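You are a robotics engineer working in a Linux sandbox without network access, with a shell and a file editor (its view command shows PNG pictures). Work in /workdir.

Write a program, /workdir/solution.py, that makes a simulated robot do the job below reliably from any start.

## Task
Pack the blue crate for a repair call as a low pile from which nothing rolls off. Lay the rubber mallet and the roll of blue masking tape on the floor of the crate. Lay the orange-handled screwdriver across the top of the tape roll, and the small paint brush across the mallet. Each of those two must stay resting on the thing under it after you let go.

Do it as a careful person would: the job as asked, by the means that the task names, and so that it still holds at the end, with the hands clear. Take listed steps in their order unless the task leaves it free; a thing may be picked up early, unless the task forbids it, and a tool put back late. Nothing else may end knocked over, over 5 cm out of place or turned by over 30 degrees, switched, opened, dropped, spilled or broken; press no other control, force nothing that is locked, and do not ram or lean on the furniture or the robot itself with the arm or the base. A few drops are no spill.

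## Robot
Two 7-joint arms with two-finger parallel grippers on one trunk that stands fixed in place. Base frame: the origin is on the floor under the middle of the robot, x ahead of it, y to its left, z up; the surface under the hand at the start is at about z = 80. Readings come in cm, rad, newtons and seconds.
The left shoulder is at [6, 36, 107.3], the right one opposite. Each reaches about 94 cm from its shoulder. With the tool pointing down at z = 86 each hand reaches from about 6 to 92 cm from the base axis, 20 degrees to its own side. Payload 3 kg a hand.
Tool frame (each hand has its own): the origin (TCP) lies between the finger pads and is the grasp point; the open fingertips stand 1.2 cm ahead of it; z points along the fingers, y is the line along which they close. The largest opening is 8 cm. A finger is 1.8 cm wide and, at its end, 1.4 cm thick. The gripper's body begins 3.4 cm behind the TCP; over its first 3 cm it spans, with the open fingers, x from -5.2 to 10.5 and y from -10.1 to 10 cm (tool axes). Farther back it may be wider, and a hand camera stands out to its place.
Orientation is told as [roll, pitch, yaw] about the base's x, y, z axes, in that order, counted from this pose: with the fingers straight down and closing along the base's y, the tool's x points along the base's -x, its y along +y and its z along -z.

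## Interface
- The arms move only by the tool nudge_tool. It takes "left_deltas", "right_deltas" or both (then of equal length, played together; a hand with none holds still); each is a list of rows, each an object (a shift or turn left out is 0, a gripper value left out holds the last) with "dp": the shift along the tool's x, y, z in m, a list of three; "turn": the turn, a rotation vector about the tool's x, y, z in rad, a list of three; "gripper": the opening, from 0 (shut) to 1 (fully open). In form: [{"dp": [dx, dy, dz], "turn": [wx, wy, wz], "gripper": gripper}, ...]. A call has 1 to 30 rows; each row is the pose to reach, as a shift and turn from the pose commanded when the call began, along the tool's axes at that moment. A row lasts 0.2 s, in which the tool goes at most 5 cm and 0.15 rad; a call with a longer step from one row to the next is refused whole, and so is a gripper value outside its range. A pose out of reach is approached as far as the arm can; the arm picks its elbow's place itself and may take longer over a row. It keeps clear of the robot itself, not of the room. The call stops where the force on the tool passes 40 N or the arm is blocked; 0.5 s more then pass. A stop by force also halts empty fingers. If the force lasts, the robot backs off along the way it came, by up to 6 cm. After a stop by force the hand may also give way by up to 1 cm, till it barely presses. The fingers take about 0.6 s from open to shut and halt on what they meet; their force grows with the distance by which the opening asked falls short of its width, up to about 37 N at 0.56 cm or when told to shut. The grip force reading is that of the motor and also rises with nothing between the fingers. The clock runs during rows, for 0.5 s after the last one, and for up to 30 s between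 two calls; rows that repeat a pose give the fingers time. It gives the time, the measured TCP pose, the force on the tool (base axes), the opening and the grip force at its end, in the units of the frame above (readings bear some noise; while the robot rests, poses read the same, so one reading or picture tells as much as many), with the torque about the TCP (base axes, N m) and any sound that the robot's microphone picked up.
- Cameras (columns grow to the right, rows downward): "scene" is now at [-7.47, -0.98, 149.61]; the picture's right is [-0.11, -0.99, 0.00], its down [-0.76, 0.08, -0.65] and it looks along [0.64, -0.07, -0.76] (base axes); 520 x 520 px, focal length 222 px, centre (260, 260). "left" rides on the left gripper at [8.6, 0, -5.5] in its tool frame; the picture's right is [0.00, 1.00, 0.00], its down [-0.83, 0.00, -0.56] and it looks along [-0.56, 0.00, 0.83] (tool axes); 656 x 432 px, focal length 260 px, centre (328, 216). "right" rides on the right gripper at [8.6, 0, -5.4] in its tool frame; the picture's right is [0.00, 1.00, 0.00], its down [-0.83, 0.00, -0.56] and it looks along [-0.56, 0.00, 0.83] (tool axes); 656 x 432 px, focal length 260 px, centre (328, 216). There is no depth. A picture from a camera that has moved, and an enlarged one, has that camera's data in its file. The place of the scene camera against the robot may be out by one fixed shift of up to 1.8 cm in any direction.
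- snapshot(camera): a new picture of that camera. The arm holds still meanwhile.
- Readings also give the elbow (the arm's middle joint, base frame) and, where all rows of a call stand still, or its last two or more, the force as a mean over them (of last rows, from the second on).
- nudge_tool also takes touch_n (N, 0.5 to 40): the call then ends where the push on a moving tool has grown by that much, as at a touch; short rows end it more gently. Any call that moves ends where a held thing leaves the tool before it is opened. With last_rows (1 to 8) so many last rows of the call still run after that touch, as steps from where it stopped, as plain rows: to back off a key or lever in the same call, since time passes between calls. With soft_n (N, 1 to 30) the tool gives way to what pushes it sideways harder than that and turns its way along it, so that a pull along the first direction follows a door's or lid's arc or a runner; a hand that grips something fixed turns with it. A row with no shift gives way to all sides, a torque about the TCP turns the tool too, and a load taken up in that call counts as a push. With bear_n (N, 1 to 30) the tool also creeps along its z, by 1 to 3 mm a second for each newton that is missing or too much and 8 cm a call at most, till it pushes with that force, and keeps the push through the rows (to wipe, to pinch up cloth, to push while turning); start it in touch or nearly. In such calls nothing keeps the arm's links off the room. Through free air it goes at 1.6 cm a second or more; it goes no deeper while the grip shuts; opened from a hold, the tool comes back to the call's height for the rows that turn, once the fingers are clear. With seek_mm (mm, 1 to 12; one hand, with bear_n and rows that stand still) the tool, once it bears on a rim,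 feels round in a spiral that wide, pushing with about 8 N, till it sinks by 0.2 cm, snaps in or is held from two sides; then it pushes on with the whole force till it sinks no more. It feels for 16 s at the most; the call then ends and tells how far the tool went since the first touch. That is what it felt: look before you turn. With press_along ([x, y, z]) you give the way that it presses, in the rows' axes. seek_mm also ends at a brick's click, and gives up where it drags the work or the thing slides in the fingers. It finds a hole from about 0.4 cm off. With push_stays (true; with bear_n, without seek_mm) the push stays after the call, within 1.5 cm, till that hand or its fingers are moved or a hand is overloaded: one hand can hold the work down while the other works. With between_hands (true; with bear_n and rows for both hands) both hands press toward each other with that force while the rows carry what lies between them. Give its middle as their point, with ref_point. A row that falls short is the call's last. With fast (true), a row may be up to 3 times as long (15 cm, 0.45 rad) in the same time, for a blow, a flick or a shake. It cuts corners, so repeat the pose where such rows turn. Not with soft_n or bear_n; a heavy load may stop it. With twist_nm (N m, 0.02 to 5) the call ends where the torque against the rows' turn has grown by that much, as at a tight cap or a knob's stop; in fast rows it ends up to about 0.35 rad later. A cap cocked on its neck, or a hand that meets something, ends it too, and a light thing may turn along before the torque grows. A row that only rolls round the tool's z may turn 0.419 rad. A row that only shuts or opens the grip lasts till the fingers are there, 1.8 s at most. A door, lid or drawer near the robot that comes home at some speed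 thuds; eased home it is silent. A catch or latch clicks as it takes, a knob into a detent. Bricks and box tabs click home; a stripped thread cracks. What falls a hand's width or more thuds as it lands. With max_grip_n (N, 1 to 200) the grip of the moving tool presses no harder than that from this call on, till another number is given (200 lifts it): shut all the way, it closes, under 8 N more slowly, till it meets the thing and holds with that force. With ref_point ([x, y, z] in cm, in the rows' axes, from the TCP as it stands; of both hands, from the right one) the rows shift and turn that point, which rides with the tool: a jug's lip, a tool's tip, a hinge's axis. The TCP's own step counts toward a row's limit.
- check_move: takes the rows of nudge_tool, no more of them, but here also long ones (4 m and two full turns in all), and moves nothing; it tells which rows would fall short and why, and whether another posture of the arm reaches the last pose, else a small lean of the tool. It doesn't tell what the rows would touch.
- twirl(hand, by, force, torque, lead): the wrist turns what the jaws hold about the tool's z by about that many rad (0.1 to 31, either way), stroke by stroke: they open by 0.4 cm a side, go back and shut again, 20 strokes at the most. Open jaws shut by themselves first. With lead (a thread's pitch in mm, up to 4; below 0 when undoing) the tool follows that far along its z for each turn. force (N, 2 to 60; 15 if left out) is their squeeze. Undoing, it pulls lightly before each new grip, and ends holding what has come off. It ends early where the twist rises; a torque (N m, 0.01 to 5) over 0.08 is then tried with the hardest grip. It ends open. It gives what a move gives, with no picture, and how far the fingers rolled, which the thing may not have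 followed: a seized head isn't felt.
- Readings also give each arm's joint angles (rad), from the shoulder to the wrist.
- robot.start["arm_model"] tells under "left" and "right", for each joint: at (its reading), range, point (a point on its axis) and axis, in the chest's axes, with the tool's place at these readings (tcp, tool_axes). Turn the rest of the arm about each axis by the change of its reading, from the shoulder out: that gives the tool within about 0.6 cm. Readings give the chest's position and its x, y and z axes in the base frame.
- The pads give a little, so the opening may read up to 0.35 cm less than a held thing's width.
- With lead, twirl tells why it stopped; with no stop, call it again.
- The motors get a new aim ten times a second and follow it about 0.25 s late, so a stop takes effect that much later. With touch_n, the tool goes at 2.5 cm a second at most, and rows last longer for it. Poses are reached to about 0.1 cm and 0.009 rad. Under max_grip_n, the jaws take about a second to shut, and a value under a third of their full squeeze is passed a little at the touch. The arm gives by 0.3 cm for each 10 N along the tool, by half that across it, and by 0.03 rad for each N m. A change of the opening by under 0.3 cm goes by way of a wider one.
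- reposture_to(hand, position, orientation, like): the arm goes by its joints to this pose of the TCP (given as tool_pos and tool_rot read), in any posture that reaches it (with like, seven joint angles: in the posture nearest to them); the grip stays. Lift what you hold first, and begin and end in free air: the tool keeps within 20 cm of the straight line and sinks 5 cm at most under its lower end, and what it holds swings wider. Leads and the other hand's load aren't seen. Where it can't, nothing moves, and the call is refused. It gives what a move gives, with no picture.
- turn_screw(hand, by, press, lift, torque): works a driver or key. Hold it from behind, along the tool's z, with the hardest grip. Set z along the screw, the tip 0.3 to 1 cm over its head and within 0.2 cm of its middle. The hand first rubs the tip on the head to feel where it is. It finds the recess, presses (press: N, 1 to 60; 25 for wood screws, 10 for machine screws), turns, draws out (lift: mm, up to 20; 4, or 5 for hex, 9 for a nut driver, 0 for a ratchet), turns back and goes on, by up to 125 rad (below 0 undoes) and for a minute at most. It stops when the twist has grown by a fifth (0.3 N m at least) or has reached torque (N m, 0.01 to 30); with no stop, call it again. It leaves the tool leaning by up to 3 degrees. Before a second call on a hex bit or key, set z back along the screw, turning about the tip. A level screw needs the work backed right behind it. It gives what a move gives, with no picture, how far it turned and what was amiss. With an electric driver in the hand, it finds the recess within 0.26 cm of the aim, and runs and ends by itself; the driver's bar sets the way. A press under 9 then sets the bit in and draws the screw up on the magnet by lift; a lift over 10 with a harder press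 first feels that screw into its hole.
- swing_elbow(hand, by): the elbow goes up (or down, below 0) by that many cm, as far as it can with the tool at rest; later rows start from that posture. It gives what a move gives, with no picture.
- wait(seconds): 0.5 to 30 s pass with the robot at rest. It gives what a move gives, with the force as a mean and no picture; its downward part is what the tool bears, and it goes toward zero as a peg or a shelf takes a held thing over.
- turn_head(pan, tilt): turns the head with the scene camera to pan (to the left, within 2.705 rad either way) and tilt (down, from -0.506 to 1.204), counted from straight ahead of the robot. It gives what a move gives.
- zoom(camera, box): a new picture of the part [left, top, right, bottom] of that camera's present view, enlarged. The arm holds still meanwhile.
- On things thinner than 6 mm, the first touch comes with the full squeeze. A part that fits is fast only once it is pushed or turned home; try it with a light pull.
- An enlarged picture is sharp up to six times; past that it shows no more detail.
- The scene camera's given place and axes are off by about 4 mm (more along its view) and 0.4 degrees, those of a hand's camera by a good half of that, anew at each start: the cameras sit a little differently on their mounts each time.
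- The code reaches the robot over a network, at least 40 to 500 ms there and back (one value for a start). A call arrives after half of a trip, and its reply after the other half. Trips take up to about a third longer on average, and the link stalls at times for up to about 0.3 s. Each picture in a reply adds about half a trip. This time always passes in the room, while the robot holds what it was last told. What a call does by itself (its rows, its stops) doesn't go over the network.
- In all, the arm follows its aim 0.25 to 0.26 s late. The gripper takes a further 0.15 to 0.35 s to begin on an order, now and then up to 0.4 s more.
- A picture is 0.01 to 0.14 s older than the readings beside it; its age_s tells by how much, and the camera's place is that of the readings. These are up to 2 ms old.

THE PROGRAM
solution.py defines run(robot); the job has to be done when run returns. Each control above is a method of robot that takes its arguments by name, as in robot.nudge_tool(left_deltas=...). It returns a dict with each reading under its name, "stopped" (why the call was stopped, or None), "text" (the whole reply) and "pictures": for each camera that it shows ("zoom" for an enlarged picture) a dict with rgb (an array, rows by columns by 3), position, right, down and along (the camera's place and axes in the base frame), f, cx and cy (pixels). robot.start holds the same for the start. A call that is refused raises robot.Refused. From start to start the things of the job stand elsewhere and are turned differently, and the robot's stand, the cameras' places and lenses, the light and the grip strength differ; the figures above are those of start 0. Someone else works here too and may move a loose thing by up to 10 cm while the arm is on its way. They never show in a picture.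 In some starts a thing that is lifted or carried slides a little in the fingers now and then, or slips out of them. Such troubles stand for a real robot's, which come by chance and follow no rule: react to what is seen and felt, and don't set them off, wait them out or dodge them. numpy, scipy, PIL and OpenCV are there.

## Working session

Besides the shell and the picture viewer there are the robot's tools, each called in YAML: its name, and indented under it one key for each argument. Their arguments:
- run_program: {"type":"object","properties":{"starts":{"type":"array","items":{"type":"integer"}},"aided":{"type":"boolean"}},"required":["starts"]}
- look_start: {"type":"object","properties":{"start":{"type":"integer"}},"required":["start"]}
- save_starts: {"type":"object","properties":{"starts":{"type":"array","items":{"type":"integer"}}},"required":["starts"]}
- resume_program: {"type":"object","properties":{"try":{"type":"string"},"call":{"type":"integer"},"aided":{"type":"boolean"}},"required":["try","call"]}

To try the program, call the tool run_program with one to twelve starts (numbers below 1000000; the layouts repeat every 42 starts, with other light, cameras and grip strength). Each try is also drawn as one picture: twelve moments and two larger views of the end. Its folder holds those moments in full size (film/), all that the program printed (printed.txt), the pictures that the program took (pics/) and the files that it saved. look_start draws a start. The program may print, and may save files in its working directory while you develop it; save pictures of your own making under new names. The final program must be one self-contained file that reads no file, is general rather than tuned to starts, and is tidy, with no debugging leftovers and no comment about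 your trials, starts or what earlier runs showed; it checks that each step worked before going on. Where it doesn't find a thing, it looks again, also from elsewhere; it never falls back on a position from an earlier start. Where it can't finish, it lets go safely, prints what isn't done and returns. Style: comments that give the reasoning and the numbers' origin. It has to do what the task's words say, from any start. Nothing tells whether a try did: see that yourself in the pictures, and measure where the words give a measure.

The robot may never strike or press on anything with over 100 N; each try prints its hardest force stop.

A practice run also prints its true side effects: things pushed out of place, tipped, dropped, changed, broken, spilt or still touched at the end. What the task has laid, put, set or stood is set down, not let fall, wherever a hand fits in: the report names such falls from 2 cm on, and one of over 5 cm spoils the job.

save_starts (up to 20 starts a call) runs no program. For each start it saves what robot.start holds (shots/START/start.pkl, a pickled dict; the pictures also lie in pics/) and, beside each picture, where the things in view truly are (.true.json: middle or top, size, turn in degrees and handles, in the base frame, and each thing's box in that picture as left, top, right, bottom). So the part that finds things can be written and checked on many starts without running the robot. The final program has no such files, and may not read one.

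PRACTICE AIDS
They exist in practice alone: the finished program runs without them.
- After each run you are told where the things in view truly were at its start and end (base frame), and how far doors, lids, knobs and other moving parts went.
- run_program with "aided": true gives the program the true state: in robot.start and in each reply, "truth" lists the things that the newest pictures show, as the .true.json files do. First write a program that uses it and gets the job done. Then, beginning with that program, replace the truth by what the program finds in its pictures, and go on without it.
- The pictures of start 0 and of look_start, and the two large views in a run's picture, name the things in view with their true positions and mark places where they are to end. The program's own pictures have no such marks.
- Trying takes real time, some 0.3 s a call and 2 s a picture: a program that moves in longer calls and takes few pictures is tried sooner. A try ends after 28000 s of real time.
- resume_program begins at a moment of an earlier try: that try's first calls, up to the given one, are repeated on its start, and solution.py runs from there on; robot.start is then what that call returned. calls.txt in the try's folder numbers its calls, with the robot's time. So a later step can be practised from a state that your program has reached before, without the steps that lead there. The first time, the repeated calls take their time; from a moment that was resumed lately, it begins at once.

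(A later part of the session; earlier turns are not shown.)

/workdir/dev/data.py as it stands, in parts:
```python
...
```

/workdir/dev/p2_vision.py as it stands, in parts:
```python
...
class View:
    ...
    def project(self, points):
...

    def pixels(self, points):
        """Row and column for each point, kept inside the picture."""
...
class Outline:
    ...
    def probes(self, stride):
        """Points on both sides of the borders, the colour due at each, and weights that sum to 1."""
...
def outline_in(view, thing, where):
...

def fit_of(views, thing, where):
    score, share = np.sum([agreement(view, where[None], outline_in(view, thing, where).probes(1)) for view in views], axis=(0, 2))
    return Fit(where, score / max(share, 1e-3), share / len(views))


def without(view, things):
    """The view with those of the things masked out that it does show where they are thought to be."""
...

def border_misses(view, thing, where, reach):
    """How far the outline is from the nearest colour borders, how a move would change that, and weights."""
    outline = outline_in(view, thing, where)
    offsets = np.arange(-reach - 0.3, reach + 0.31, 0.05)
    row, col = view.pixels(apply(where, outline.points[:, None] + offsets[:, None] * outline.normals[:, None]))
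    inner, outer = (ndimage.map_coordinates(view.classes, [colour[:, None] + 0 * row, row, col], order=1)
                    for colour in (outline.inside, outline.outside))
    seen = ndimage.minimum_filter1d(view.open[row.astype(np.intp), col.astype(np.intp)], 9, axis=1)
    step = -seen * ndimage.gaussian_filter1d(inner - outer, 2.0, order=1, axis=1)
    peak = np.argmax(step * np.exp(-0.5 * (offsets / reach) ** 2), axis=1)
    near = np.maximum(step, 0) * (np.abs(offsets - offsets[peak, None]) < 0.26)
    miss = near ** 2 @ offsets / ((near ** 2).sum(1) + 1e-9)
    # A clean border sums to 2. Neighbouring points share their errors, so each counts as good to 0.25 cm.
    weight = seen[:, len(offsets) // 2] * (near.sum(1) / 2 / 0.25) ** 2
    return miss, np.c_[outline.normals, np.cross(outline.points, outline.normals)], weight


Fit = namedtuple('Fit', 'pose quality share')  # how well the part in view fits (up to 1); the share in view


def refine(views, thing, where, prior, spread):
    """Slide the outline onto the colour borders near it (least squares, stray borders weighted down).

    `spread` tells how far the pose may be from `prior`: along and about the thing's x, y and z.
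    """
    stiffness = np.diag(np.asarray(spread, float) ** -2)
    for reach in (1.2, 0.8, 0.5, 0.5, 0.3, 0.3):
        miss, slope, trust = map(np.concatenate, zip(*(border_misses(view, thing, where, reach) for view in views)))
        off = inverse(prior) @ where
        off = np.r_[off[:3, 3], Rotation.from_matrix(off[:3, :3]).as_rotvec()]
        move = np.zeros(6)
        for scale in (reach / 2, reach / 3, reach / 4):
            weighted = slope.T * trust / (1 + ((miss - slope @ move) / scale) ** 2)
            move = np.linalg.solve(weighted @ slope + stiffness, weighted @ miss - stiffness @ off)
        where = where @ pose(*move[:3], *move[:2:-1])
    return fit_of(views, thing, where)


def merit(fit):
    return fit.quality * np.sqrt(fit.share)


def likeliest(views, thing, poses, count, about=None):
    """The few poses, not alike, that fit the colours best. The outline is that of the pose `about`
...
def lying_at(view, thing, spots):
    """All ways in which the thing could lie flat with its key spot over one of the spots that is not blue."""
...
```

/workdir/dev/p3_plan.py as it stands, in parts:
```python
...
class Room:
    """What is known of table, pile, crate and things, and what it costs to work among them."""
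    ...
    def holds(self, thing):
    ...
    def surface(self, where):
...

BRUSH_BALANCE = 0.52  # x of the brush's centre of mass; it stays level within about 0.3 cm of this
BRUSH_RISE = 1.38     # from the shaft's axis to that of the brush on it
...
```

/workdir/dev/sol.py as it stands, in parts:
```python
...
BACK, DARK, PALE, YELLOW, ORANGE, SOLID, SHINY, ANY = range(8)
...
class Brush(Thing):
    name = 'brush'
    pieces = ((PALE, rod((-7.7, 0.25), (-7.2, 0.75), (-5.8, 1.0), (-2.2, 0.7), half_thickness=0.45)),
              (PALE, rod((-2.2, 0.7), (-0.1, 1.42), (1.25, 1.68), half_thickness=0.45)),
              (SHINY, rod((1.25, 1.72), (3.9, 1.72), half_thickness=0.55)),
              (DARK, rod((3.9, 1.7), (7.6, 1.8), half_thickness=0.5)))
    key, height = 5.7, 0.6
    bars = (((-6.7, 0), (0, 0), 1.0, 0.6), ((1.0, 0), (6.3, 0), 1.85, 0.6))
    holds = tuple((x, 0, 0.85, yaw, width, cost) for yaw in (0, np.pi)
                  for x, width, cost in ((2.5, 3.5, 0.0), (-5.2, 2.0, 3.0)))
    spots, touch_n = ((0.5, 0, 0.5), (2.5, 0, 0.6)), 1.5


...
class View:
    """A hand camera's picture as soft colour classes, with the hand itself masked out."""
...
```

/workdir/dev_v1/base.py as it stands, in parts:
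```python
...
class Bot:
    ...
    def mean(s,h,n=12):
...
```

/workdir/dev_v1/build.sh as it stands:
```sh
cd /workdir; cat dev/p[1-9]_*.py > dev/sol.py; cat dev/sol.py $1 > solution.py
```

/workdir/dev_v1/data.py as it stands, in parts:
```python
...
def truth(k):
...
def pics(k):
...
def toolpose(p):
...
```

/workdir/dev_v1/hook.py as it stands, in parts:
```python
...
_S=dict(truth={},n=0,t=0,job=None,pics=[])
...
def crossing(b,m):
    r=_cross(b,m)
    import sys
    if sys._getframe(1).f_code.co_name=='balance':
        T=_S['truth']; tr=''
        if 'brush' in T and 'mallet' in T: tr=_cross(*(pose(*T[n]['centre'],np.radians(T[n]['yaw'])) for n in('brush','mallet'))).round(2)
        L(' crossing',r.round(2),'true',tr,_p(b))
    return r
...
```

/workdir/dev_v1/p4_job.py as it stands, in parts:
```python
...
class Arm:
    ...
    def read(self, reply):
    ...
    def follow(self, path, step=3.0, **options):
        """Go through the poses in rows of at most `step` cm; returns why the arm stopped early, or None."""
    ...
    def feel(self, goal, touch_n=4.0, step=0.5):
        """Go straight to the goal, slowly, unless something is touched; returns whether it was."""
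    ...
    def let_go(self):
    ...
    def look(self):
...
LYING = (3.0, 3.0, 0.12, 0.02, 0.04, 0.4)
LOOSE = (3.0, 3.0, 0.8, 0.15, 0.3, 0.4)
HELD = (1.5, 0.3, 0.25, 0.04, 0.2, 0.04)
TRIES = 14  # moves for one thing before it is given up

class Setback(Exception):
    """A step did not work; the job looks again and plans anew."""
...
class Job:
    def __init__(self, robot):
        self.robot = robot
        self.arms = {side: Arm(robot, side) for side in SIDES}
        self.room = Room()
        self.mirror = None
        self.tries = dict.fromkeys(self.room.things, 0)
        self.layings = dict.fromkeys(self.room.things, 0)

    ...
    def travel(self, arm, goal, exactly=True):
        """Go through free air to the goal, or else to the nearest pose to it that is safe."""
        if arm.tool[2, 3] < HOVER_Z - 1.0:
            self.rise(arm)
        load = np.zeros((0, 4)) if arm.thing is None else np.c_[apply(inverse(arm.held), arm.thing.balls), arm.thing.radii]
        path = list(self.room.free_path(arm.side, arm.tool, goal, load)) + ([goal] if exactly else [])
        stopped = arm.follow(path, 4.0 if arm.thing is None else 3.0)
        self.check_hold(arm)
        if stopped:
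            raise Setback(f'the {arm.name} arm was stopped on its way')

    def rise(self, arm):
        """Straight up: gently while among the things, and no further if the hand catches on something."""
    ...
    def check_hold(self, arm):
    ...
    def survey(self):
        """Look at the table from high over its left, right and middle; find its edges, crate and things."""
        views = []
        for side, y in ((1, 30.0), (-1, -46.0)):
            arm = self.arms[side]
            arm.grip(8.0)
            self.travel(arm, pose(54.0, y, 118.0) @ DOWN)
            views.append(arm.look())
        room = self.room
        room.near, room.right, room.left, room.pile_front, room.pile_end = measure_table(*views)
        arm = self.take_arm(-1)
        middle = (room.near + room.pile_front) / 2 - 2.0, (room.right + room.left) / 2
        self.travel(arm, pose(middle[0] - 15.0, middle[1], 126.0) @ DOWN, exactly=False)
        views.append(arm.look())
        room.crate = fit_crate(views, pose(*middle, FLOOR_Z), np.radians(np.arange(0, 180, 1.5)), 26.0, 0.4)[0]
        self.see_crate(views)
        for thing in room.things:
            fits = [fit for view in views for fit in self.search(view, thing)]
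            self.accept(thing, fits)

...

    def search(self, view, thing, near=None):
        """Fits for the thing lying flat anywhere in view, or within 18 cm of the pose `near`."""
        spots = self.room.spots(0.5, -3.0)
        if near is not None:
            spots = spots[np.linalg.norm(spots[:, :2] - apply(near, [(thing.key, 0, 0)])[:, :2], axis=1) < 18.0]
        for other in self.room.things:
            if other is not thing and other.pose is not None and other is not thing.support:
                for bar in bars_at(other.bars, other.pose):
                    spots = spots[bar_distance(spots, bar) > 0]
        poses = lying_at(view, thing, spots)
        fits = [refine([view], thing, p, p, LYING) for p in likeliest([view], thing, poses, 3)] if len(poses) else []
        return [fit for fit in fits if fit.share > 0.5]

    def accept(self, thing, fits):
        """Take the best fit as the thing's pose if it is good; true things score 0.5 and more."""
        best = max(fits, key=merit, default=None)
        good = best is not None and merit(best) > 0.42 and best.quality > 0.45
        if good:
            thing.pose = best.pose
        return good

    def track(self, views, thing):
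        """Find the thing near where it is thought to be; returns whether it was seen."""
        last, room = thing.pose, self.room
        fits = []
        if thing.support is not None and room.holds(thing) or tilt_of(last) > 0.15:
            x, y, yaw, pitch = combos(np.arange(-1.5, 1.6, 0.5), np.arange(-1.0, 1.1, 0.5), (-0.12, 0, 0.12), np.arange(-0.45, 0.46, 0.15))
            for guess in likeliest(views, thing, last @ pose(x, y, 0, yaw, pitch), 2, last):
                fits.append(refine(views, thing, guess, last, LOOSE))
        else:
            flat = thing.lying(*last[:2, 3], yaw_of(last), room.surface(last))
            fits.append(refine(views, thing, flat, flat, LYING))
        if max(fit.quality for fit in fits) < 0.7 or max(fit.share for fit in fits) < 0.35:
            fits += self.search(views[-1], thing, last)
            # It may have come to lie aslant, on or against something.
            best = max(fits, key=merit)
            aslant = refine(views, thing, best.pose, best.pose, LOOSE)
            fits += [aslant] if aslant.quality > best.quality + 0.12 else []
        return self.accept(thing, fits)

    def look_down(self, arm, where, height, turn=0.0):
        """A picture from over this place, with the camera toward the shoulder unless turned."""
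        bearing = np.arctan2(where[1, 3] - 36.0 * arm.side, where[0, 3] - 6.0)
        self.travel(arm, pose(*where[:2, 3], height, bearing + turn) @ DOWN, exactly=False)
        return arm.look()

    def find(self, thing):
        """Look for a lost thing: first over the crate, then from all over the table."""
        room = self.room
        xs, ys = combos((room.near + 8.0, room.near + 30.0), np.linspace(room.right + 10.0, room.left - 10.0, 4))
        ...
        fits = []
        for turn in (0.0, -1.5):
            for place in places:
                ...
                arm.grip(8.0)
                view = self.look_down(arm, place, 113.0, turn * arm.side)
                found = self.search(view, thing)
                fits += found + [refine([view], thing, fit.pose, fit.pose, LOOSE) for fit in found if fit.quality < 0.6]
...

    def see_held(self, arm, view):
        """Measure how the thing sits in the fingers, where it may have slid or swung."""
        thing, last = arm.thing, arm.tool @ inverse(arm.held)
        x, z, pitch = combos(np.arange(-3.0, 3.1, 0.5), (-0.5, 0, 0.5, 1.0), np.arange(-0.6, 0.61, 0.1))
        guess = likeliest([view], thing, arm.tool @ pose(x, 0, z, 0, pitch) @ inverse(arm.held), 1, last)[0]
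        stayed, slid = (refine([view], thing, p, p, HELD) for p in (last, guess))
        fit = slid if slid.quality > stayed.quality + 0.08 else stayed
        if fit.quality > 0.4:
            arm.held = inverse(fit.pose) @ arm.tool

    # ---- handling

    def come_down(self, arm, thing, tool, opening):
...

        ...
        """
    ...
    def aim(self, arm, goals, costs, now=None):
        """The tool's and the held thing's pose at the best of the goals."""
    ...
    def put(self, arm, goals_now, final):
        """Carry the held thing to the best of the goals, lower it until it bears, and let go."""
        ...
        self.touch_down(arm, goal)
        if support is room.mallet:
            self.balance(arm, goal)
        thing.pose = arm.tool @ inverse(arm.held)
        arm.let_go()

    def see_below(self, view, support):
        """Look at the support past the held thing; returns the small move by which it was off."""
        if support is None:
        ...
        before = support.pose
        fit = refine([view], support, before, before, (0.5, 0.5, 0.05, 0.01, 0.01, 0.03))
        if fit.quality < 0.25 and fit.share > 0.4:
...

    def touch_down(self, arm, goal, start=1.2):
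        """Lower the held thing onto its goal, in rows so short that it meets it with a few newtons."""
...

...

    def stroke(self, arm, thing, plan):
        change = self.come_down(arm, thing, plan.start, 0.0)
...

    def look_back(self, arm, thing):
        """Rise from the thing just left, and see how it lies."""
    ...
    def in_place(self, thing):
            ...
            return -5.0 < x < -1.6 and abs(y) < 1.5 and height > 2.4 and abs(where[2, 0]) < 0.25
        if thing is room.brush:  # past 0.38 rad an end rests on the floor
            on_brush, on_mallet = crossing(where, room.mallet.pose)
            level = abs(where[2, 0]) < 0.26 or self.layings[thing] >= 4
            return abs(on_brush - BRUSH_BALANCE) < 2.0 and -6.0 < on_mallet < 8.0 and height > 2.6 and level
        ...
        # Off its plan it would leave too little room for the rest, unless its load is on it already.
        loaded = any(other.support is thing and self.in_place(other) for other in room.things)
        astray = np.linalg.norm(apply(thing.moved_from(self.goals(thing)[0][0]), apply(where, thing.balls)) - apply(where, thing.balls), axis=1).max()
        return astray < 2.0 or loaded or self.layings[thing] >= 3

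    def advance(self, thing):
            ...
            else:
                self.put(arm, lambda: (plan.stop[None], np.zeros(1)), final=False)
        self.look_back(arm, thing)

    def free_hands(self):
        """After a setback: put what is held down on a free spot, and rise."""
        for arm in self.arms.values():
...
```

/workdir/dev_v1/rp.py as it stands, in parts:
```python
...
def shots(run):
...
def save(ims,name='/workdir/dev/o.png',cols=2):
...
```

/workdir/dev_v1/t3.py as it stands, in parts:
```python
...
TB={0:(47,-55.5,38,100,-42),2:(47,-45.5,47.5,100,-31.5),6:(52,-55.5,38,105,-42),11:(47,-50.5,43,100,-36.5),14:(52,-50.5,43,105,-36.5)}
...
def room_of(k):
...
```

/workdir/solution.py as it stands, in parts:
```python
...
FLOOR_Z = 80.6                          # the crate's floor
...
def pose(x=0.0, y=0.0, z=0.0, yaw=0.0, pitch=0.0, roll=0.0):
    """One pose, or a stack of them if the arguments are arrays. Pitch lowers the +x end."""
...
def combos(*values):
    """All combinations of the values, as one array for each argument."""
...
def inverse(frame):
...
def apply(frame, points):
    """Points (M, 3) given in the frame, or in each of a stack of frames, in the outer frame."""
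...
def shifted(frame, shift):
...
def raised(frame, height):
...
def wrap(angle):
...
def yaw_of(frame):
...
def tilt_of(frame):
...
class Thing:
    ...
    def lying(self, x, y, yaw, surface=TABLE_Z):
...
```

View /workdir/dev/o.png

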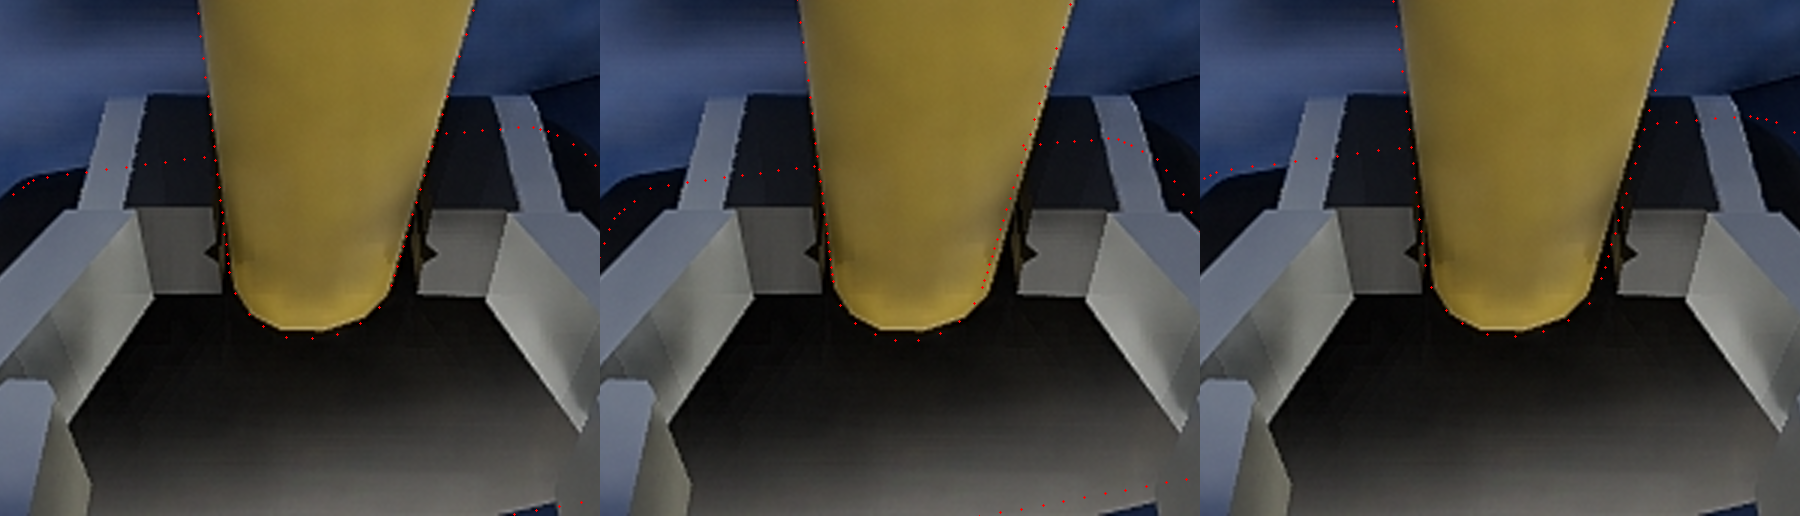

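```bash
cd /workdir/dev && python3 - <<'EOF'
p=open('p2_vision.py').read()
old=p[p.index("def border_misses("):p.index("def merit(")]
new='''def border_misses(view, thing, where, reach):
    """Points and normals of the outline, how far the nearest colour border is from each, and weights."""
    outline = outline_in(view, thing, where)
    offsets = np.arange(-reach - 0.3, reach + 0.31, 0.05)
    row, col = view.pixels(apply(where, outline.points[:, None] + offsets[:, None] * outline.normals[:, None]))
    inner, outer = (ndimage.map_coordinates(view.classes, [colour[:, None] + 0 * row, row, col], order=1)
                    for colour in (outline.inside, outline.outside))
    seen = ndimage.minimum_filter1d(view.open[row.astype(np.intp), col.astype(np.intp)], 9, axis=1)
    step = -seen * ndimage.gaussian_filter1d(inner - outer, 2.0, order=1, axis=1)
    peak = np.argmax(step * np.exp(-0.5 * (offsets / reach) ** 2), axis=1)
    near = np.maximum(step, 0) * (np.abs(offsets - offsets[peak, None]) < 0.26)
    miss = near ** 2 @ offsets / ((near ** 2).sum(1) + 1e-9)
    # A clean border sums to 2. Neighbouring points share their errors, so each counts as good to 0.25 cm.
    weight = seen[:, len(offsets) // 2] * (near.sum(1) / 2 / 0.25) ** 2
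    return outline.points, outline.normals, miss, weight


def refine(views, thing, where, prior, spread, pivot=(0.0, 0.0, 0.0)):
    """Slide the outline onto the colour borders near it (least squares, stray borders weighted down).

    `spread` tells how far the pose may be from `prior`: along, then about, the thing's x, y and z
    at its point `pivot`.
    """
    stiffness, centre = np.diag(np.asarray(spread, float) ** -2), pose(*pivot)
    for reach in (1.2, 0.8, 0.5, 0.5, 0.3, 0.3):
        borders = [border_misses(view, thing, where, reach) for view in views]
        points, normals, miss, trust = map(np.concatenate, zip(*borders))
        slope = np.c_[normals, np.cross(points - pivot, normals)]
        off = inverse(prior @ centre) @ where @ centre
        off = np.r_[off[:3, 3], Rotation.from_matrix(off[:3, :3]).as_rotvec()]
        move = np.zeros(6)
        for scale in (reach / 2, reach / 3, reach / 4):
            weighted = slope.T * trust / (1 + ((miss - slope @ move) / scale) ** 2)
            move = np.linalg.solve(weighted @ slope + stiffness, weighted @ miss - stiffness @ off)
        where = where @ centre @ pose(*move[:3], *move[:2:-1]) @ inverse(centre)
    return fit_of(views, thing, where)


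'''
p=p.replace(old,new)
p=p.replace("def fit_of(","Fit = namedtuple('Fit', 'pose quality share')  # how well the part in view fits (up to 1); the share in view\n\n\ndef fit_of(")
open('p2_vision.py','w').write(p)

p=open('p3_plan.py').read()
p=p.replace("BRUSH_BALANCE = 0.52","BRUSH_BALANCE = 0.48")
open('p3_plan.py','w').write(p)

p=open('p4_job.py').read()
p=p.replace("""HELD = (1.5, 0.3, 0.25, 0.04, 0.2, 0.04)
""","""RESTING = (3.0, 3.0, 0.2, 0.08, 0.3, 0.4)
HELD = (1.5, 0.3, 0.15, 0.04, 0.2, 0.04)
""")
p=p.replace("""            fits = [fit for view in views for fit in self.search(view, thing)]
""","""            fits = [fit for view in views for fit in self.search(self.unexplained(view, thing), thing)]
""")
old=p[p.index("    def search("):p.index("    def accept(")]
new='''    def unexplained(self, view, thing):
        """The view without the other things, parts of which could pass for this one. The tape's thin ring cannot."""
        room = self.room
        return without(view, [other for other in room.things if other not in (thing, room.tape) and other.pose is not None])

    def search(self, view, thing, near=None):
        """Fits for the thing lying flat anywhere in view, or within 18 cm of the pose `near`."""
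        spots = self.room.spots(0.5, -3.0)
        if near is not None:
            spots = spots[np.linalg.norm(spots[:, :2] - apply(near, [(thing.key, 0, 0)])[:, :2], axis=1) < 18.0]
        poses = lying_at(view, thing, spots)
        fits = [refine([view], thing, p, p, LYING) for p in likeliest([view], thing, poses, 3)] if len(poses) else []
        return [fit for fit in fits if fit.share > 0.5]

'''
p=p.replace(old,new)
old=p[p.index("    def track("):p.index("    def look_down(")]
new='''    def track(self, views, thing):
        """Find the thing near where it is thought to be; returns whether it was seen."""
        last, room = thing.pose, self.room
        views = [self.unexplained(view, thing) for view in views]
        flat = thing.lying(*last[:2, 3], yaw_of(last), room.surface(last))
        if last[2, 3] > flat[2, 3] + 1.5 or tilt_of(last) > 0.15:  # it rests on something, and may have tipped
            x, y, yaw, pitch = combos(np.arange(-1.5, 1.6, 0.5), np.arange(-1.0, 1.1, 0.5), (-0.12, 0, 0.12),
                                      np.arange(-0.45, 0.46, 0.15))
            guesses = likeliest(views, thing, last @ pose(x, y, 0, yaw, pitch), 2, last)
            fits = [refine(views, thing, guess, last, RESTING) for guess in guesses]
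        else:
            fits = [refine(views, thing, flat, flat, LYING)]
        best = max(fits, key=merit)
        if best.quality < 0.62 or best.share < 0.35:
            # It may have been moved, or lie aslant on or against something; either must fit clearly better.
            best = max([best] + [fit for fit in self.search(views[-1], thing, last) if merit(fit) > merit(best) + 0.05], key=merit)
            aslant = refine(views, thing, best.pose, best.pose, LOOSE)
            best = aslant if aslant.quality > best.quality + 0.12 else best
        return self.accept(thing, [best])

'''
p=p.replace(old,new)
p=p.replace("""                view = self.look_down(arm, place, 113.0, turn * arm.side)
""","""                view = self.unexplained(self.look_down(arm, place, 113.0, turn * arm.side), thing)
""")
old=p[p.index("    def see_held("):p.index("    # ---- handling")]
new='''    def see_held(self, arm, view):
        """Measure how the thing sits in the fingers, where it may have slid or swung."""
        thing, last = arm.thing, arm.tool @ inverse(arm.held)
        x, pitch = combos(np.arange(-3.0, 3.1, 0.5), np.arange(-0.6, 0.61, 0.1))
        swings = last @ pose(*arm.held[:3, 3]) @ pose(x, pitch=pitch) @ pose(*-arm.held[:3, 3])
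        guess = likeliest([view], thing, swings, 1, last)[0]
        stayed, slid = (refine([view], thing, p, p, HELD, apply(inverse(p), [arm.tool[:3, 3]])[0]) for p in (last, guess))
        fit = slid if slid.quality > stayed.quality + 0.15 else stayed
        thing.pose = fit.pose if fit.quality > 0.4 else last
        arm.held = inverse(thing.pose) @ arm.tool

'''
p=p.replace(old,new)
p=p.replace("""        self.rise(arm)
        self.see_held(arm, arm.look())
        tool, goal = self.aim(arm, *goals_now())
""","""        self.rise(arm)
        tool, goal = self.aim(arm, *goals_now())
""")
p=p.replace("""        if support is room.mallet:
            self.balance(arm, goal)
        thing.pose = arm.tool @ inverse(arm.held)
        arm.let_go()
""","""        thing.pose = arm.tool @ inverse(arm.held)
        if support is room.mallet:
            self.balance(arm)
        arm.let_go()
""")
p=p.replace("""        fit = refine([view], support, before, before, (0.5""","""        fit = refine([self.unexplained(view, support)], support, before, before, (0.5""")
old=p[p.index("    def touch_down("):p.index("    def stroke(")]
new='''    def touch_down(self, arm, goal):
        """Lower the held thing onto its goal, in rows so short that it meets it with a few newtons."""
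        thing, tool = arm.thing, goal @ arm.held
        early = arm.feel(raised(tool, 1.2)) and arm.tool[2, 3] > tool[2, 3] + 1.5
        touched = not early and arm.feel(raised(tool, -1.5), thing.touch_n, 0.06 * thing.touch_n)
        self.check_hold(arm)
        if not touched:
            raise Setback(f'the {thing.name} did not come down where it should')

    def balance(self, arm):
        """With the brush touching the shaft both are at one depth, so the camera's own error cancels:
        measure where the shaft crosses under it, and slide it until that is its centre of mass."""
        brush, mallet = arm.thing, self.room.mallet
        for _ in range(4):
            view = arm.look()
            self.see_below(view, mallet)
            height = apply(mallet.pose, [(crossing(brush.pose, mallet.pose)[1], 0, BRUSH_RISE)])[0, 2]
            guess = raised(brush.pose, height - brush.pose[2, 3])
            brush.pose = refine([view], brush, guess, guess, (0.5, 0.3, 0.03, 0.03, 0.1, 0.04)).pose
            error = self.balance_point - crossing(brush.pose, mallet.pose)[0]
            if abs(error) < 0.08:
                return
            shift = -np.clip(error, -1.0, 1.0) * brush.pose[:3, 0] * [1, 1, 0]
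            arm.follow([shifted(arm.tool, shift)])
            brush.pose = shifted(brush.pose, shift)

'''
p=p.replace(old,new)
p=p.replace("""        self.mirror = None
""","""        self.mirror = None
        self.balance_point = BRUSH_BALANCE
""")
p=p.replace("""        if thing is room.brush:  # past 0.38 rad an end rests on the floor
            on_brush, on_mallet = crossing(where, room.mallet.pose)
            level = abs(where[2, 0]) < 0.26 or""","""        if thing is room.brush:  # from 0.4 rad on an end rests on the floor
            on_brush, on_mallet = crossing(where, room.mallet.pose)
            level = abs(where[2, 0]) < 0.3 or""")
p=p.replace("""        loaded = any(other.support is thing and self.in_place(other) for other in room.things)
""","""        loaded = any(other.support is thing and room.holds(other) and other.pose[2, 3] > FLOOR_Z + 2.4 for other in room.things)
""")
p=p.replace("""                self.put(arm, lambda: (plan.stop[None], np.zeros(1)), final=False)
        self.look_back(arm, thing)
""","""                self.put(arm, lambda: (plan.stop[None], np.zeros(1)), final=False)
        self.look_back(arm, thing)
        if thing is self.room.brush and self.room.holds(thing) and tilt_of(thing.pose) > 0.3:
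            self.balance_point -= 0.2 * np.sign(thing.pose[2, 0])  # next time, the shaft goes toward the end that sank
""")
open('p4_job.py','w').write(p)
h=open('hook.py').read()
h=h.replace("if sys._getframe(1).f_code.co_name=='balance':","if sys._getframe(1).f_code.co_name=='balance' and 'error' in open(__file__ if '__file__' in globals() else 'solution.py').readlines()[sys._getframe(1).f_lineno-1]:") if False else h
h=h.replace("if sys._getframe(1).f_code.co_name=='balance':","_S['c']=_S.get('c',0)+(sys._getframe(1).f_code.co_name=='balance')\n    if sys._getframe(1).f_code.co_name=='balance' and _S['c']%2==0:")
open('hook.py','w').write(h)
EOF
bash build.sh dev/hook.py; cat > t5.py <<'EOF'
# replay track / see_held on a run's pictures
from rp import *
import types,time
def fakejob(s):
    j=Job.__new__(Job); j.room=r=Room(); r.near,r.right,r.left,r.pile_front,r.pile_end=(47,-50.5,43,100,-36.5); r.crate=s['crate']
    for t in r.things: t.pose=s['est'][t.name]
    return j
def err(P,t):
    d=apply(inverse(pose(*t['centre'],np.radians(t['yaw']))),[P[:3,3]])[0]
    return f"d{d.round(2)} yaw{np.degrees(wrap(yaw_of(P)-np.radians(t['yaw']))):.1f} p{np.degrees(-np.arcsin(P[2,0])):.1f} tilt{t['tilt']}"
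if __name__=='__main__':
  S=shots('012_start11'); N=sorted(S)
  for ns,name in (((14,),'mallet'),((17,),'mallet'),((47,),'mallet'),((67,69),'mallet'),((95,97),'tape'),((125,127),'screwdriver'),((130,),'brush'),((133,),'brush'),((166,168),'brush'),((170,172),'brush'),((170,172),'mallet'),((170,172),'tape'),((170,172),'screwdriver'),((175,),'brush'),((178,),'brush'),((203,205),'brush'),((208,),'brush'),((245,),'mallet')):
    ns=[min(N,key=lambda k:abs(k-n)) for n in ns]
    s=S[ns[-1]]; j=fakejob(s); t=[t for t in j.room.things if t.name==name][0]
    for o in j.room.things:
        if o.name=='mallet' and j.room.holds(o): o.pose=o.lying(*o.pose[:2,3],yaw_of(o.pose),FLOOR_Z)
        if o.name=='brush' and j.room.holds(o): o.pose=o.pose.copy(); o.pose[2,3]=84.3
    acc=j.accept; out=[]
    j.accept=lambda th,f:(out.append(f[0]),acc(th,f))[1]
    t0=time.time(); ok=j.track([view(S[n])[0] for n in ns],t); f=out[0]
    print(ns,name,ok,f'q{f.quality:.2f}/{f.share:.2f}',err(f.pose,s['truth'][name]),round(time.time()-t0,1))
  for ns in ((53,55,57,60),(81,83,85,88),(110,112,114,117),(139,142,144,147),(184,186,188,191)):
    arm=types.SimpleNamespace(held=S[ns[0]]['held'])
    for n in ns:
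        s=S[n]; j=fakejob(s); arm.tool=s['tool']; arm.thing=[t for t in j.room.things if t.name==s['thing']][0]
        j.see_held(arm,view(s)[0]); print(n,s['thing'],err(arm.thing.pose,s['truth'][s['thing']]))
EOF
python3 t5.py
```

```text
[14] mallet True q0.90/0.72 d[ 0.22  0.34 -0.77] yaw0.2 p-2.6 tilt0 0.1
[17] mallet True q0.69/0.68 d[-0.08  0.27 -0.53] yaw0.6 p-3.0 tilt0 0.0
[47] mallet True q0.69/0.50 d[ 0.21  0.26 -0.78] yaw0.3 p-3.4 tilt0 0.0
[67, 69] mallet True q0.72/0.79 d[ 0.05  0.12 -0.9 ] yaw-0.2 p-4.1 tilt0 0.1
[95, 97] tape True q1.00/1.00 d[-0.36 -0.08  0.08] yaw12.1 p0.6 tilt0 0.1
[124, 127] screwdriver True q0.66/1.00 d[-0.1   0.06  0.4 ] yaw-0.5 p8.8 tilt4 0.1
[130] brush True q0.82/1.00 d[ 0.04 -0.02  0.04] yaw-0.4 p-1.0 tilt0 0.0
[133] brush True q0.85/0.97 d[ 0.11 -0.02  0.03] yaw-0.3 p0.1 tilt0 0.0
[166, 168] brush True q0.77/0.71 d[-0.14  0.07  0.14] yaw0.2 p10.2 tilt12 0.1
[170, 172] brush True q0.84/0.71 d[-0.28  0.19  0.11] yaw0.5 p11.1 tilt12 0.1
[170, 172] mallet True q0.77/0.79 d[-0.08 -0.07 -0.58] yaw-0.3 p-1.9 tilt0 0.1
[170, 172] tape True q0.92/0.70 d[-0.18  0.05  0.1 ] yaw14.5 p0.1 tilt0 0.1
[170, 172] screwdriver True q0.65/1.00 d[-0.21  0.13  0.36] yaw-0.3 p7.0 tilt4 0.1
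[175] brush True q0.83/0.76 d[-0.06 -0.01  0.01] yaw0.3 p10.0 tilt12 0.1
[178] brush True q0.81/0.74 d[-0.   -0.02  0.07] yaw0.1 p10.8 tilt12 0.1
[203, 205] brush True q0.75/0.70 d[-0.28  0.12  0.1 ] yaw0.9 p27.6 tilt27 0.1
[208] brush True q0.71/0.74 d[-0.21 -0.04 -0.25] yaw0.6 p27.4 tilt27 0.1
[245] mallet False q0.46/0.46 d[ 0.44  0.23 -0.78] yaw0.4 p-3.3 tilt0 0.9
53 mallet d[ 0.59  0.27 -0.8 ] yaw-0.1 p-3.3 tilt0
55 mallet d[ 0.58  0.25 -0.76] yaw-0.7 p-6.3 tilt3
57 mallet d[ 0.49  0.24 -0.73] yaw-0.2 p-5.6 tilt2
60 mallet d[ 0.55  0.21 -0.74] yaw-0.1 p-5.4 tilt2
81 tape d[ 0.22 -0.09  0.04] yaw-67.5 p-1.5 tilt0
83 tape d[ 0.26  0.01 -0.03] yaw-67.4 p2.1 tilt3
85 tape d[0.32 0.01 0.04] yaw-67.8 p1.7 tilt2
88 tape d[ 0.26 -0.01  0.01] yaw-68.0 p0.5 tilt1
110 screwdriver d[-0.2  -0.06 -0.29] yaw0.0 p5.1 tilt3
112 screwdriver d[-0.2  -0.06 -0.32] yaw-0.1 p5.4 tilt1
114 screwdriver d[-0.19 -0.01 -0.18] yaw-0.8 p3.0 tilt2
117 screwdriver d[-0.12 -0.03 -0.1 ] yaw-0.8 p3.8 tilt2
139 brush d[0.16 0.01 0.22] yaw0.6 p2.7 tilt1
142 brush d[ 0.18 -0.02  0.2 ] yaw-0.5 p-0.3 tilt3
144 brush d[0.04 0.   0.26] yaw-0.0 p-3.3 tilt6
147 brush d[-0.04 -0.06  0.23] yaw-0.3 p-0.9 tilt3
184 brush d[-0.07  0.02  0.55] yaw0.1 p13.1 tilt12
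186 brush d[-0.23 -0.04  0.42] yaw0.2 p-1.6 tilt6
188 brush d[-0.15 -0.05  0.44] yaw-0.0 p-1.0 tilt5
191 brush d[-0.03 -0.05  0.42] yaw0.7 p0.6 tilt5
```

```bash
cd /workdir/dev && sed -i 's/(-7.2, 0.75), (-5.8, 1.0), (-2.2, 0.7)/(-7.2, 0.78), (-5.8, 1.04), (-2.2, 0.72)/; s/rod((-2.2, 0.7), (-0.1, 1.42)/rod((-2.2, 0.68), (-0.1, 1.42)/' p1_geom.py && bash build.sh dev/hook.py && cat > t6.py <<'EOF'
from data import *
from sol import *
from t3 import TB,room_of
import time
for k in range(20):
    P=pics(k); T=truth(k); t0=time.time()
    views=[View(P[n],toolpose(P[n]),8.0) for n in ('L','R','C')]
    j=Job.__new__(Job); j.room=r=room_of(k); line=''
    for t in r.things: t.pose=None
    for t in r.things:
        fits=[f for v in views for f in j.search(j.unexplained(v,t),t)]
        ok=j.accept(t,fits); tt=T[t.name]
        d=lambda f:np.linalg.norm(f.pose[:2,3]-tt['centre'][:2])
        b=max(fits,key=merit); false=max([merit(f) for f in fits if d(f)>3],default=0)
        line+=f" | {t.name[:3]} {merit(b):.2f} e{d(b):.1f} f{false:.2f}"+('' if ok and d(b)<1.5 else ' BAD')
    print(k,line,round(time.time()-t0,1),flush=True)
EOF
python3 t6.py
```

```text
Traceback (most recent call last):
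  File "/workdir/dev/t6.py", line 7, in <module>
    views=[View(P[n],toolpose(P[n]),8.0) for n in ('L','R','C')]
                ~^^^
KeyError: 'C'
```

```bash
cd /workdir/dev && timeout 550 python3 t3.py
```

```text
0 (-1, 1) | mal strokeL(3,21d,z81.9,-3,3) R(7,7d*) | tap L(0,0d) | scr R(5,21d) | bru strokeR(1,28d,z81.9,3,-7) R(4,0d) 4.9
1 (1, -1) | mal liftL(2,7d->58,16,63) R(1,7d) | tap L(2,14d) | scr R(1,7d) | bru R(1,0d) 1.4
2 (-1, -1) | mal L(2,7d) | tap L(0,0d) | scr R(0,5d) | bru R(1,0d) 1.6
3 (1, 1) | mal L(2,15d) | tap L(0,0d) | scr R(2,8d) | bru R(1,0d) 1.9
4 (-1, -1) | mal liftL(2,7d->70,12,-180) R(1,7d) | tap L(2,0d) | scr R(3,9d) | bru R(1,0d) 1.5
5 (-1, 1) | mal L(2,14d) | tap L(2,7d) | scr strokeR(5,28d,z84.6,-6,0) R(4,9d) | bru R(1,0d) 3.2
6 (-1, 1) | mal R(2,7d) | tap L(1,7d) | scr strokeR(8,48d,z84.7,-3,-0) strokeR(7,41d,z84.7,-2,6) strokeR(6,34d,z84.6,-3,1) strokeR(6,28d,z84.5,-2,2) R(10,14d) | bru R(1,0d) 6.8
7 (-1, -1) | mal R(2,7d) | tap R(4,7d*) | scr R(1,8d) | bru R(1,0d) 1.1
8 (1, 1) | mal R(2,0d) | tap L(0,0d) | scr dragR(3,14d->70,-48,-21) R(0,0d) | bru R(1,0d) 2.6
9 (1, -1) | mal liftL(4,7d->70,12,-67) R(2,0d) | tap R(0,0d) | scr liftR(9,14d->66,8,-178) R(0,7d) | bru R(1,0d) 1.9
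10 (1, -1) | mal R(2,10d) | tap L(4,21d) | scr R(10,8d*) | bru R(1,0d) 2.7
11 (-1, -1) | mal L(1,7d) | tap L(0,0d) | scr R(1,8d) | bru R(1,0d) 1.5
12 (-1, -1) | mal L(4,22d) | tap L(2,7d) | scr R(0,0d) | bru R(1,0d) 1.3
13 (-1, -1) | mal L(1,15d) | tap L(0,0d) | scr strokeR(8,41d,z84.7,-2,-6) strokeR(6,34d,z84.6,-2,-6) strokeR(6,28d,z84.4,-2,-6) R(9,8d*) | bru R(1,0d) 6.0
14 (1, 1) | mal liftL(4,0d->59,12,86) R(1,7d) | tap liftL(3,21d->63,20,10) R(0,7d) | scr R(15,28d*) | bru R(1,0d) 1.8
15 (-1, 1) | mal R(1,0d) | tap L(1,7d) | scr R(0,5d) | bru R(1,0d) 2.0
16 (1, -1) | mal R(5,0d*) | tap L(1,14d) | scr R(7,14d) | bru R(1,0d) 1.6
17 (-1, 1) | mal liftL(5,15d->71,16,178) R(1,7d) | tap L(1,0d) | scr liftR(10,21d->83,-44,-176) R(1,14d) | bru R(1,0d) 2.7
18 (1, 1) | mal L(1,7d) | tap L(3,28d) | scr R(3,21d) | bru R(3,0d) 1.5
19 (1, 1) | mal L(3,19d) | tap L(0,0d) | scr dragR(6,14d->78,-48,-165) R(0,7d) | bru R(1,0d) 2.7
```

```bash
cd /workdir/dev && python3 -c "
from data import *
for k in (0,10): print(k,{n:np.round(p['position']).tolist() for n,p in pics(k).items()})"; sed -i "s/for n in ('L','R','C')\]/for n in list(P)[:5] if n in ('L','R','C','M')]/" t6.py; python3 t6.py
```

```text
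0 {'L': [45.0, 30.0, 124.0], 'R': [45.0, -46.0, 123.0]}
10 {'L': [46.0, 30.0, 123.0], 'R': [45.0, -46.0, 123.0], 'L2': [70.0, 23.0, 109.0], 'C': [60.0, -16.0, 108.0], 'R2': [62.0, -49.0, 105.0]}
0  | mal 0.78 e0.4 f0.10 | tap 0.95 e0.5 f0.22 | scr 0.54 e0.4 f0.32 | bru 0.79 e0.3 f0.31 3.8
1  | mal 0.62 e1.0 f0.07 | tap 0.97 e0.4 f0.38 | scr 0.61 e0.5 f0.38 | bru 0.73 e0.1 f0.27 3.8
2  | mal 0.73 e0.1 f0.12 | tap 0.92 e0.4 f0.25 | scr 0.65 e0.4 f0.40 | bru 0.74 e0.4 f0.34 7.2
3  | mal 0.63 e1.0 f0.04 | tap 0.99 e0.1 f0.35 | scr 0.61 e0.3 f0.33 | bru 0.82 e0.2 f0.26 4.0
4  | mal 0.75 e0.2 f0.15 | tap 0.96 e0.1 f0.21 | scr 0.48 e0.1 f0.34 | bru 0.83 e0.3 f0.21 3.4
5  | mal 0.72 e0.4 f0.07 | tap 0.92 e0.1 f0.50 | scr 0.52 e0.2 f0.35 | bru 0.70 e0.3 f0.40 5.2
6  | mal 0.84 e0.2 f0.04 | tap 0.96 e0.2 f0.31 | scr 0.58 e0.6 f0.40 | bru 0.60 e0.2 f0.31 6.0
7  | mal 0.74 e0.3 f0.07 | tap 0.98 e0.0 f0.20 | scr 0.62 e0.9 f0.29 | bru 0.81 e0.7 f0.30 3.1
8  | mal 0.78 e0.1 f0.09 | tap 0.97 e0.1 f0.23 | scr 0.67 e0.3 f0.37 | bru 0.81 e0.4 f0.31 2.9
9  | mal 0.63 e0.3 f0.10 | tap 0.96 e0.2 f0.20 | scr 0.51 e0.1 f0.25 | bru 0.73 e0.3 f0.16 3.1
10  | mal 0.74 e0.7 f0.11 | tap 0.89 e0.3 f0.36 | scr 0.72 e0.2 f0.41 | bru 0.71 e0.5 f0.21 5.3
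11  | mal 0.77 e0.5 f0.10 | tap 0.98 e0.5 f0.45 | scr 0.64 e0.2 f0.39 | bru 0.83 e0.4 f0.36 5.1
12  | mal 0.66 e0.6 f0.10 | tap 0.92 e0.1 f0.23 | scr 0.63 e0.5 f0.43 | bru 0.83 e0.2 f0.31 7.8
13  | mal 0.60 e0.3 f0.08 | tap 0.97 e0.2 f0.44 | scr 0.50 e0.2 f0.43 | bru 0.85 e0.1 f0.37 5.5
14  | mal 0.77 e0.7 f0.07 | tap 0.86 e0.3 f0.37 | scr 0.55 e0.1 f0.33 | bru 0.67 e0.2 f0.29 4.7
15  | mal 0.82 e0.2 f0.11 | tap 0.98 e0.1 f0.42 | scr 0.55 e0.4 f0.26 | bru 0.81 e0.1 f0.25 4.7
16  | mal 0.72 e0.6 f0.07 | tap 0.95 e0.3 f0.33 | scr 0.55 e0.3 f0.42 | bru 0.91 e0.5 f0.25 6.6
17  | mal 0.65 e0.2 f0.14 | tap 0.97 e0.1 f0.42 | scr 0.52 e0.3 f0.19 | bru 0.80 e0.6 f0.26 7.1
18  | mal 0.74 e0.6 f0.14 | tap 0.92 e0.2 f0.27 | scr 0.63 e0.8 f0.35 | bru 0.85 e0.4 f0.26 7.8
19  | mal 0.65 e0.6 f0.09 | tap 0.93 e0.4 f0.31 | scr 0.52 e0.5 f0.30 | bru 0.75 e0.2 f0.31 5.5
```

```bash
cd /workdir/dev && python3 - <<'EOF'
from data import *
from rp import *
from t3 import room_of
ims=[]
for k in (4,5,9,13,17,19):
    P=pics(k); r=room_of(k); t=r.screwdriver; p=P['R']; v=View(p,toolpose(p),8.0)
    f=refine([v],t,t.pose,t.pose,LYING); pts,col,w=outline_in(v,t,f.pose).probes(1)
    row,c=(np.rint(a).astype(int) for a in v.pixels(apply(f.pose,pts))); sc=2*v.classes[col,row,c]-1
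    print(k,round(f.quality,2),{int(q):(round(w[col==q].sum(),2),round(float(sc[col==q].mean()),2)) for q in set(col)})
    u,vv=v.project(f.pose[:3,3]).astype(int); 
    crop=lambda im:cv2.resize(im[max(0,vv-45):vv+45,max(0,u-55):u+55],(440,360),interpolation=cv2.INTER_CUBIC)
    ims+= [crop(p['rgb']),crop((np.dstack([v.classes[ORANGE],v.classes[DARK],v.classes[BACK]])*255).astype(np.uint8))]
save(ims,cols=4)
EOF
```

```text
4 0.48 {0: (np.float64(0.5), 0.92), 1: (np.float64(0.18), 0.21), 4: (np.float64(0.19), 0.37), 5: (np.float64(0.13), -0.65)}
5 0.53 {0: (np.float64(0.5), 0.8), 1: (np.float64(0.18), 0.26), 4: (np.float64(0.19), 0.07), 5: (np.float64(0.13), 0.51)}
9 0.5 {0: (np.float64(0.5), 0.79), 1: (np.float64(0.2), 0.26), 4: (np.float64(0.16), 0.04), 5: (np.float64(0.14), 0.33)}
13 0.52 {0: (np.float64(0.5), 0.8), 1: (np.float64(0.19), 0.16), 4: (np.float64(0.19), 0.7), 5: (np.float64(0.12), -0.27)}
17 0.52 {0: (np.float64(0.5), 0.78), 1: (np.float64(0.2), 0.3), 4: (np.float64(0.16), 0.21), 5: (np.float64(0.14), 0.27)}
19 0.47 {0: (np.float64(0.5), 0.48), 1: (np.float64(0.2), 0.17), 4: (np.float64(0.16), 0.56), 5: (np.float64(0.14), 0.79)}
```

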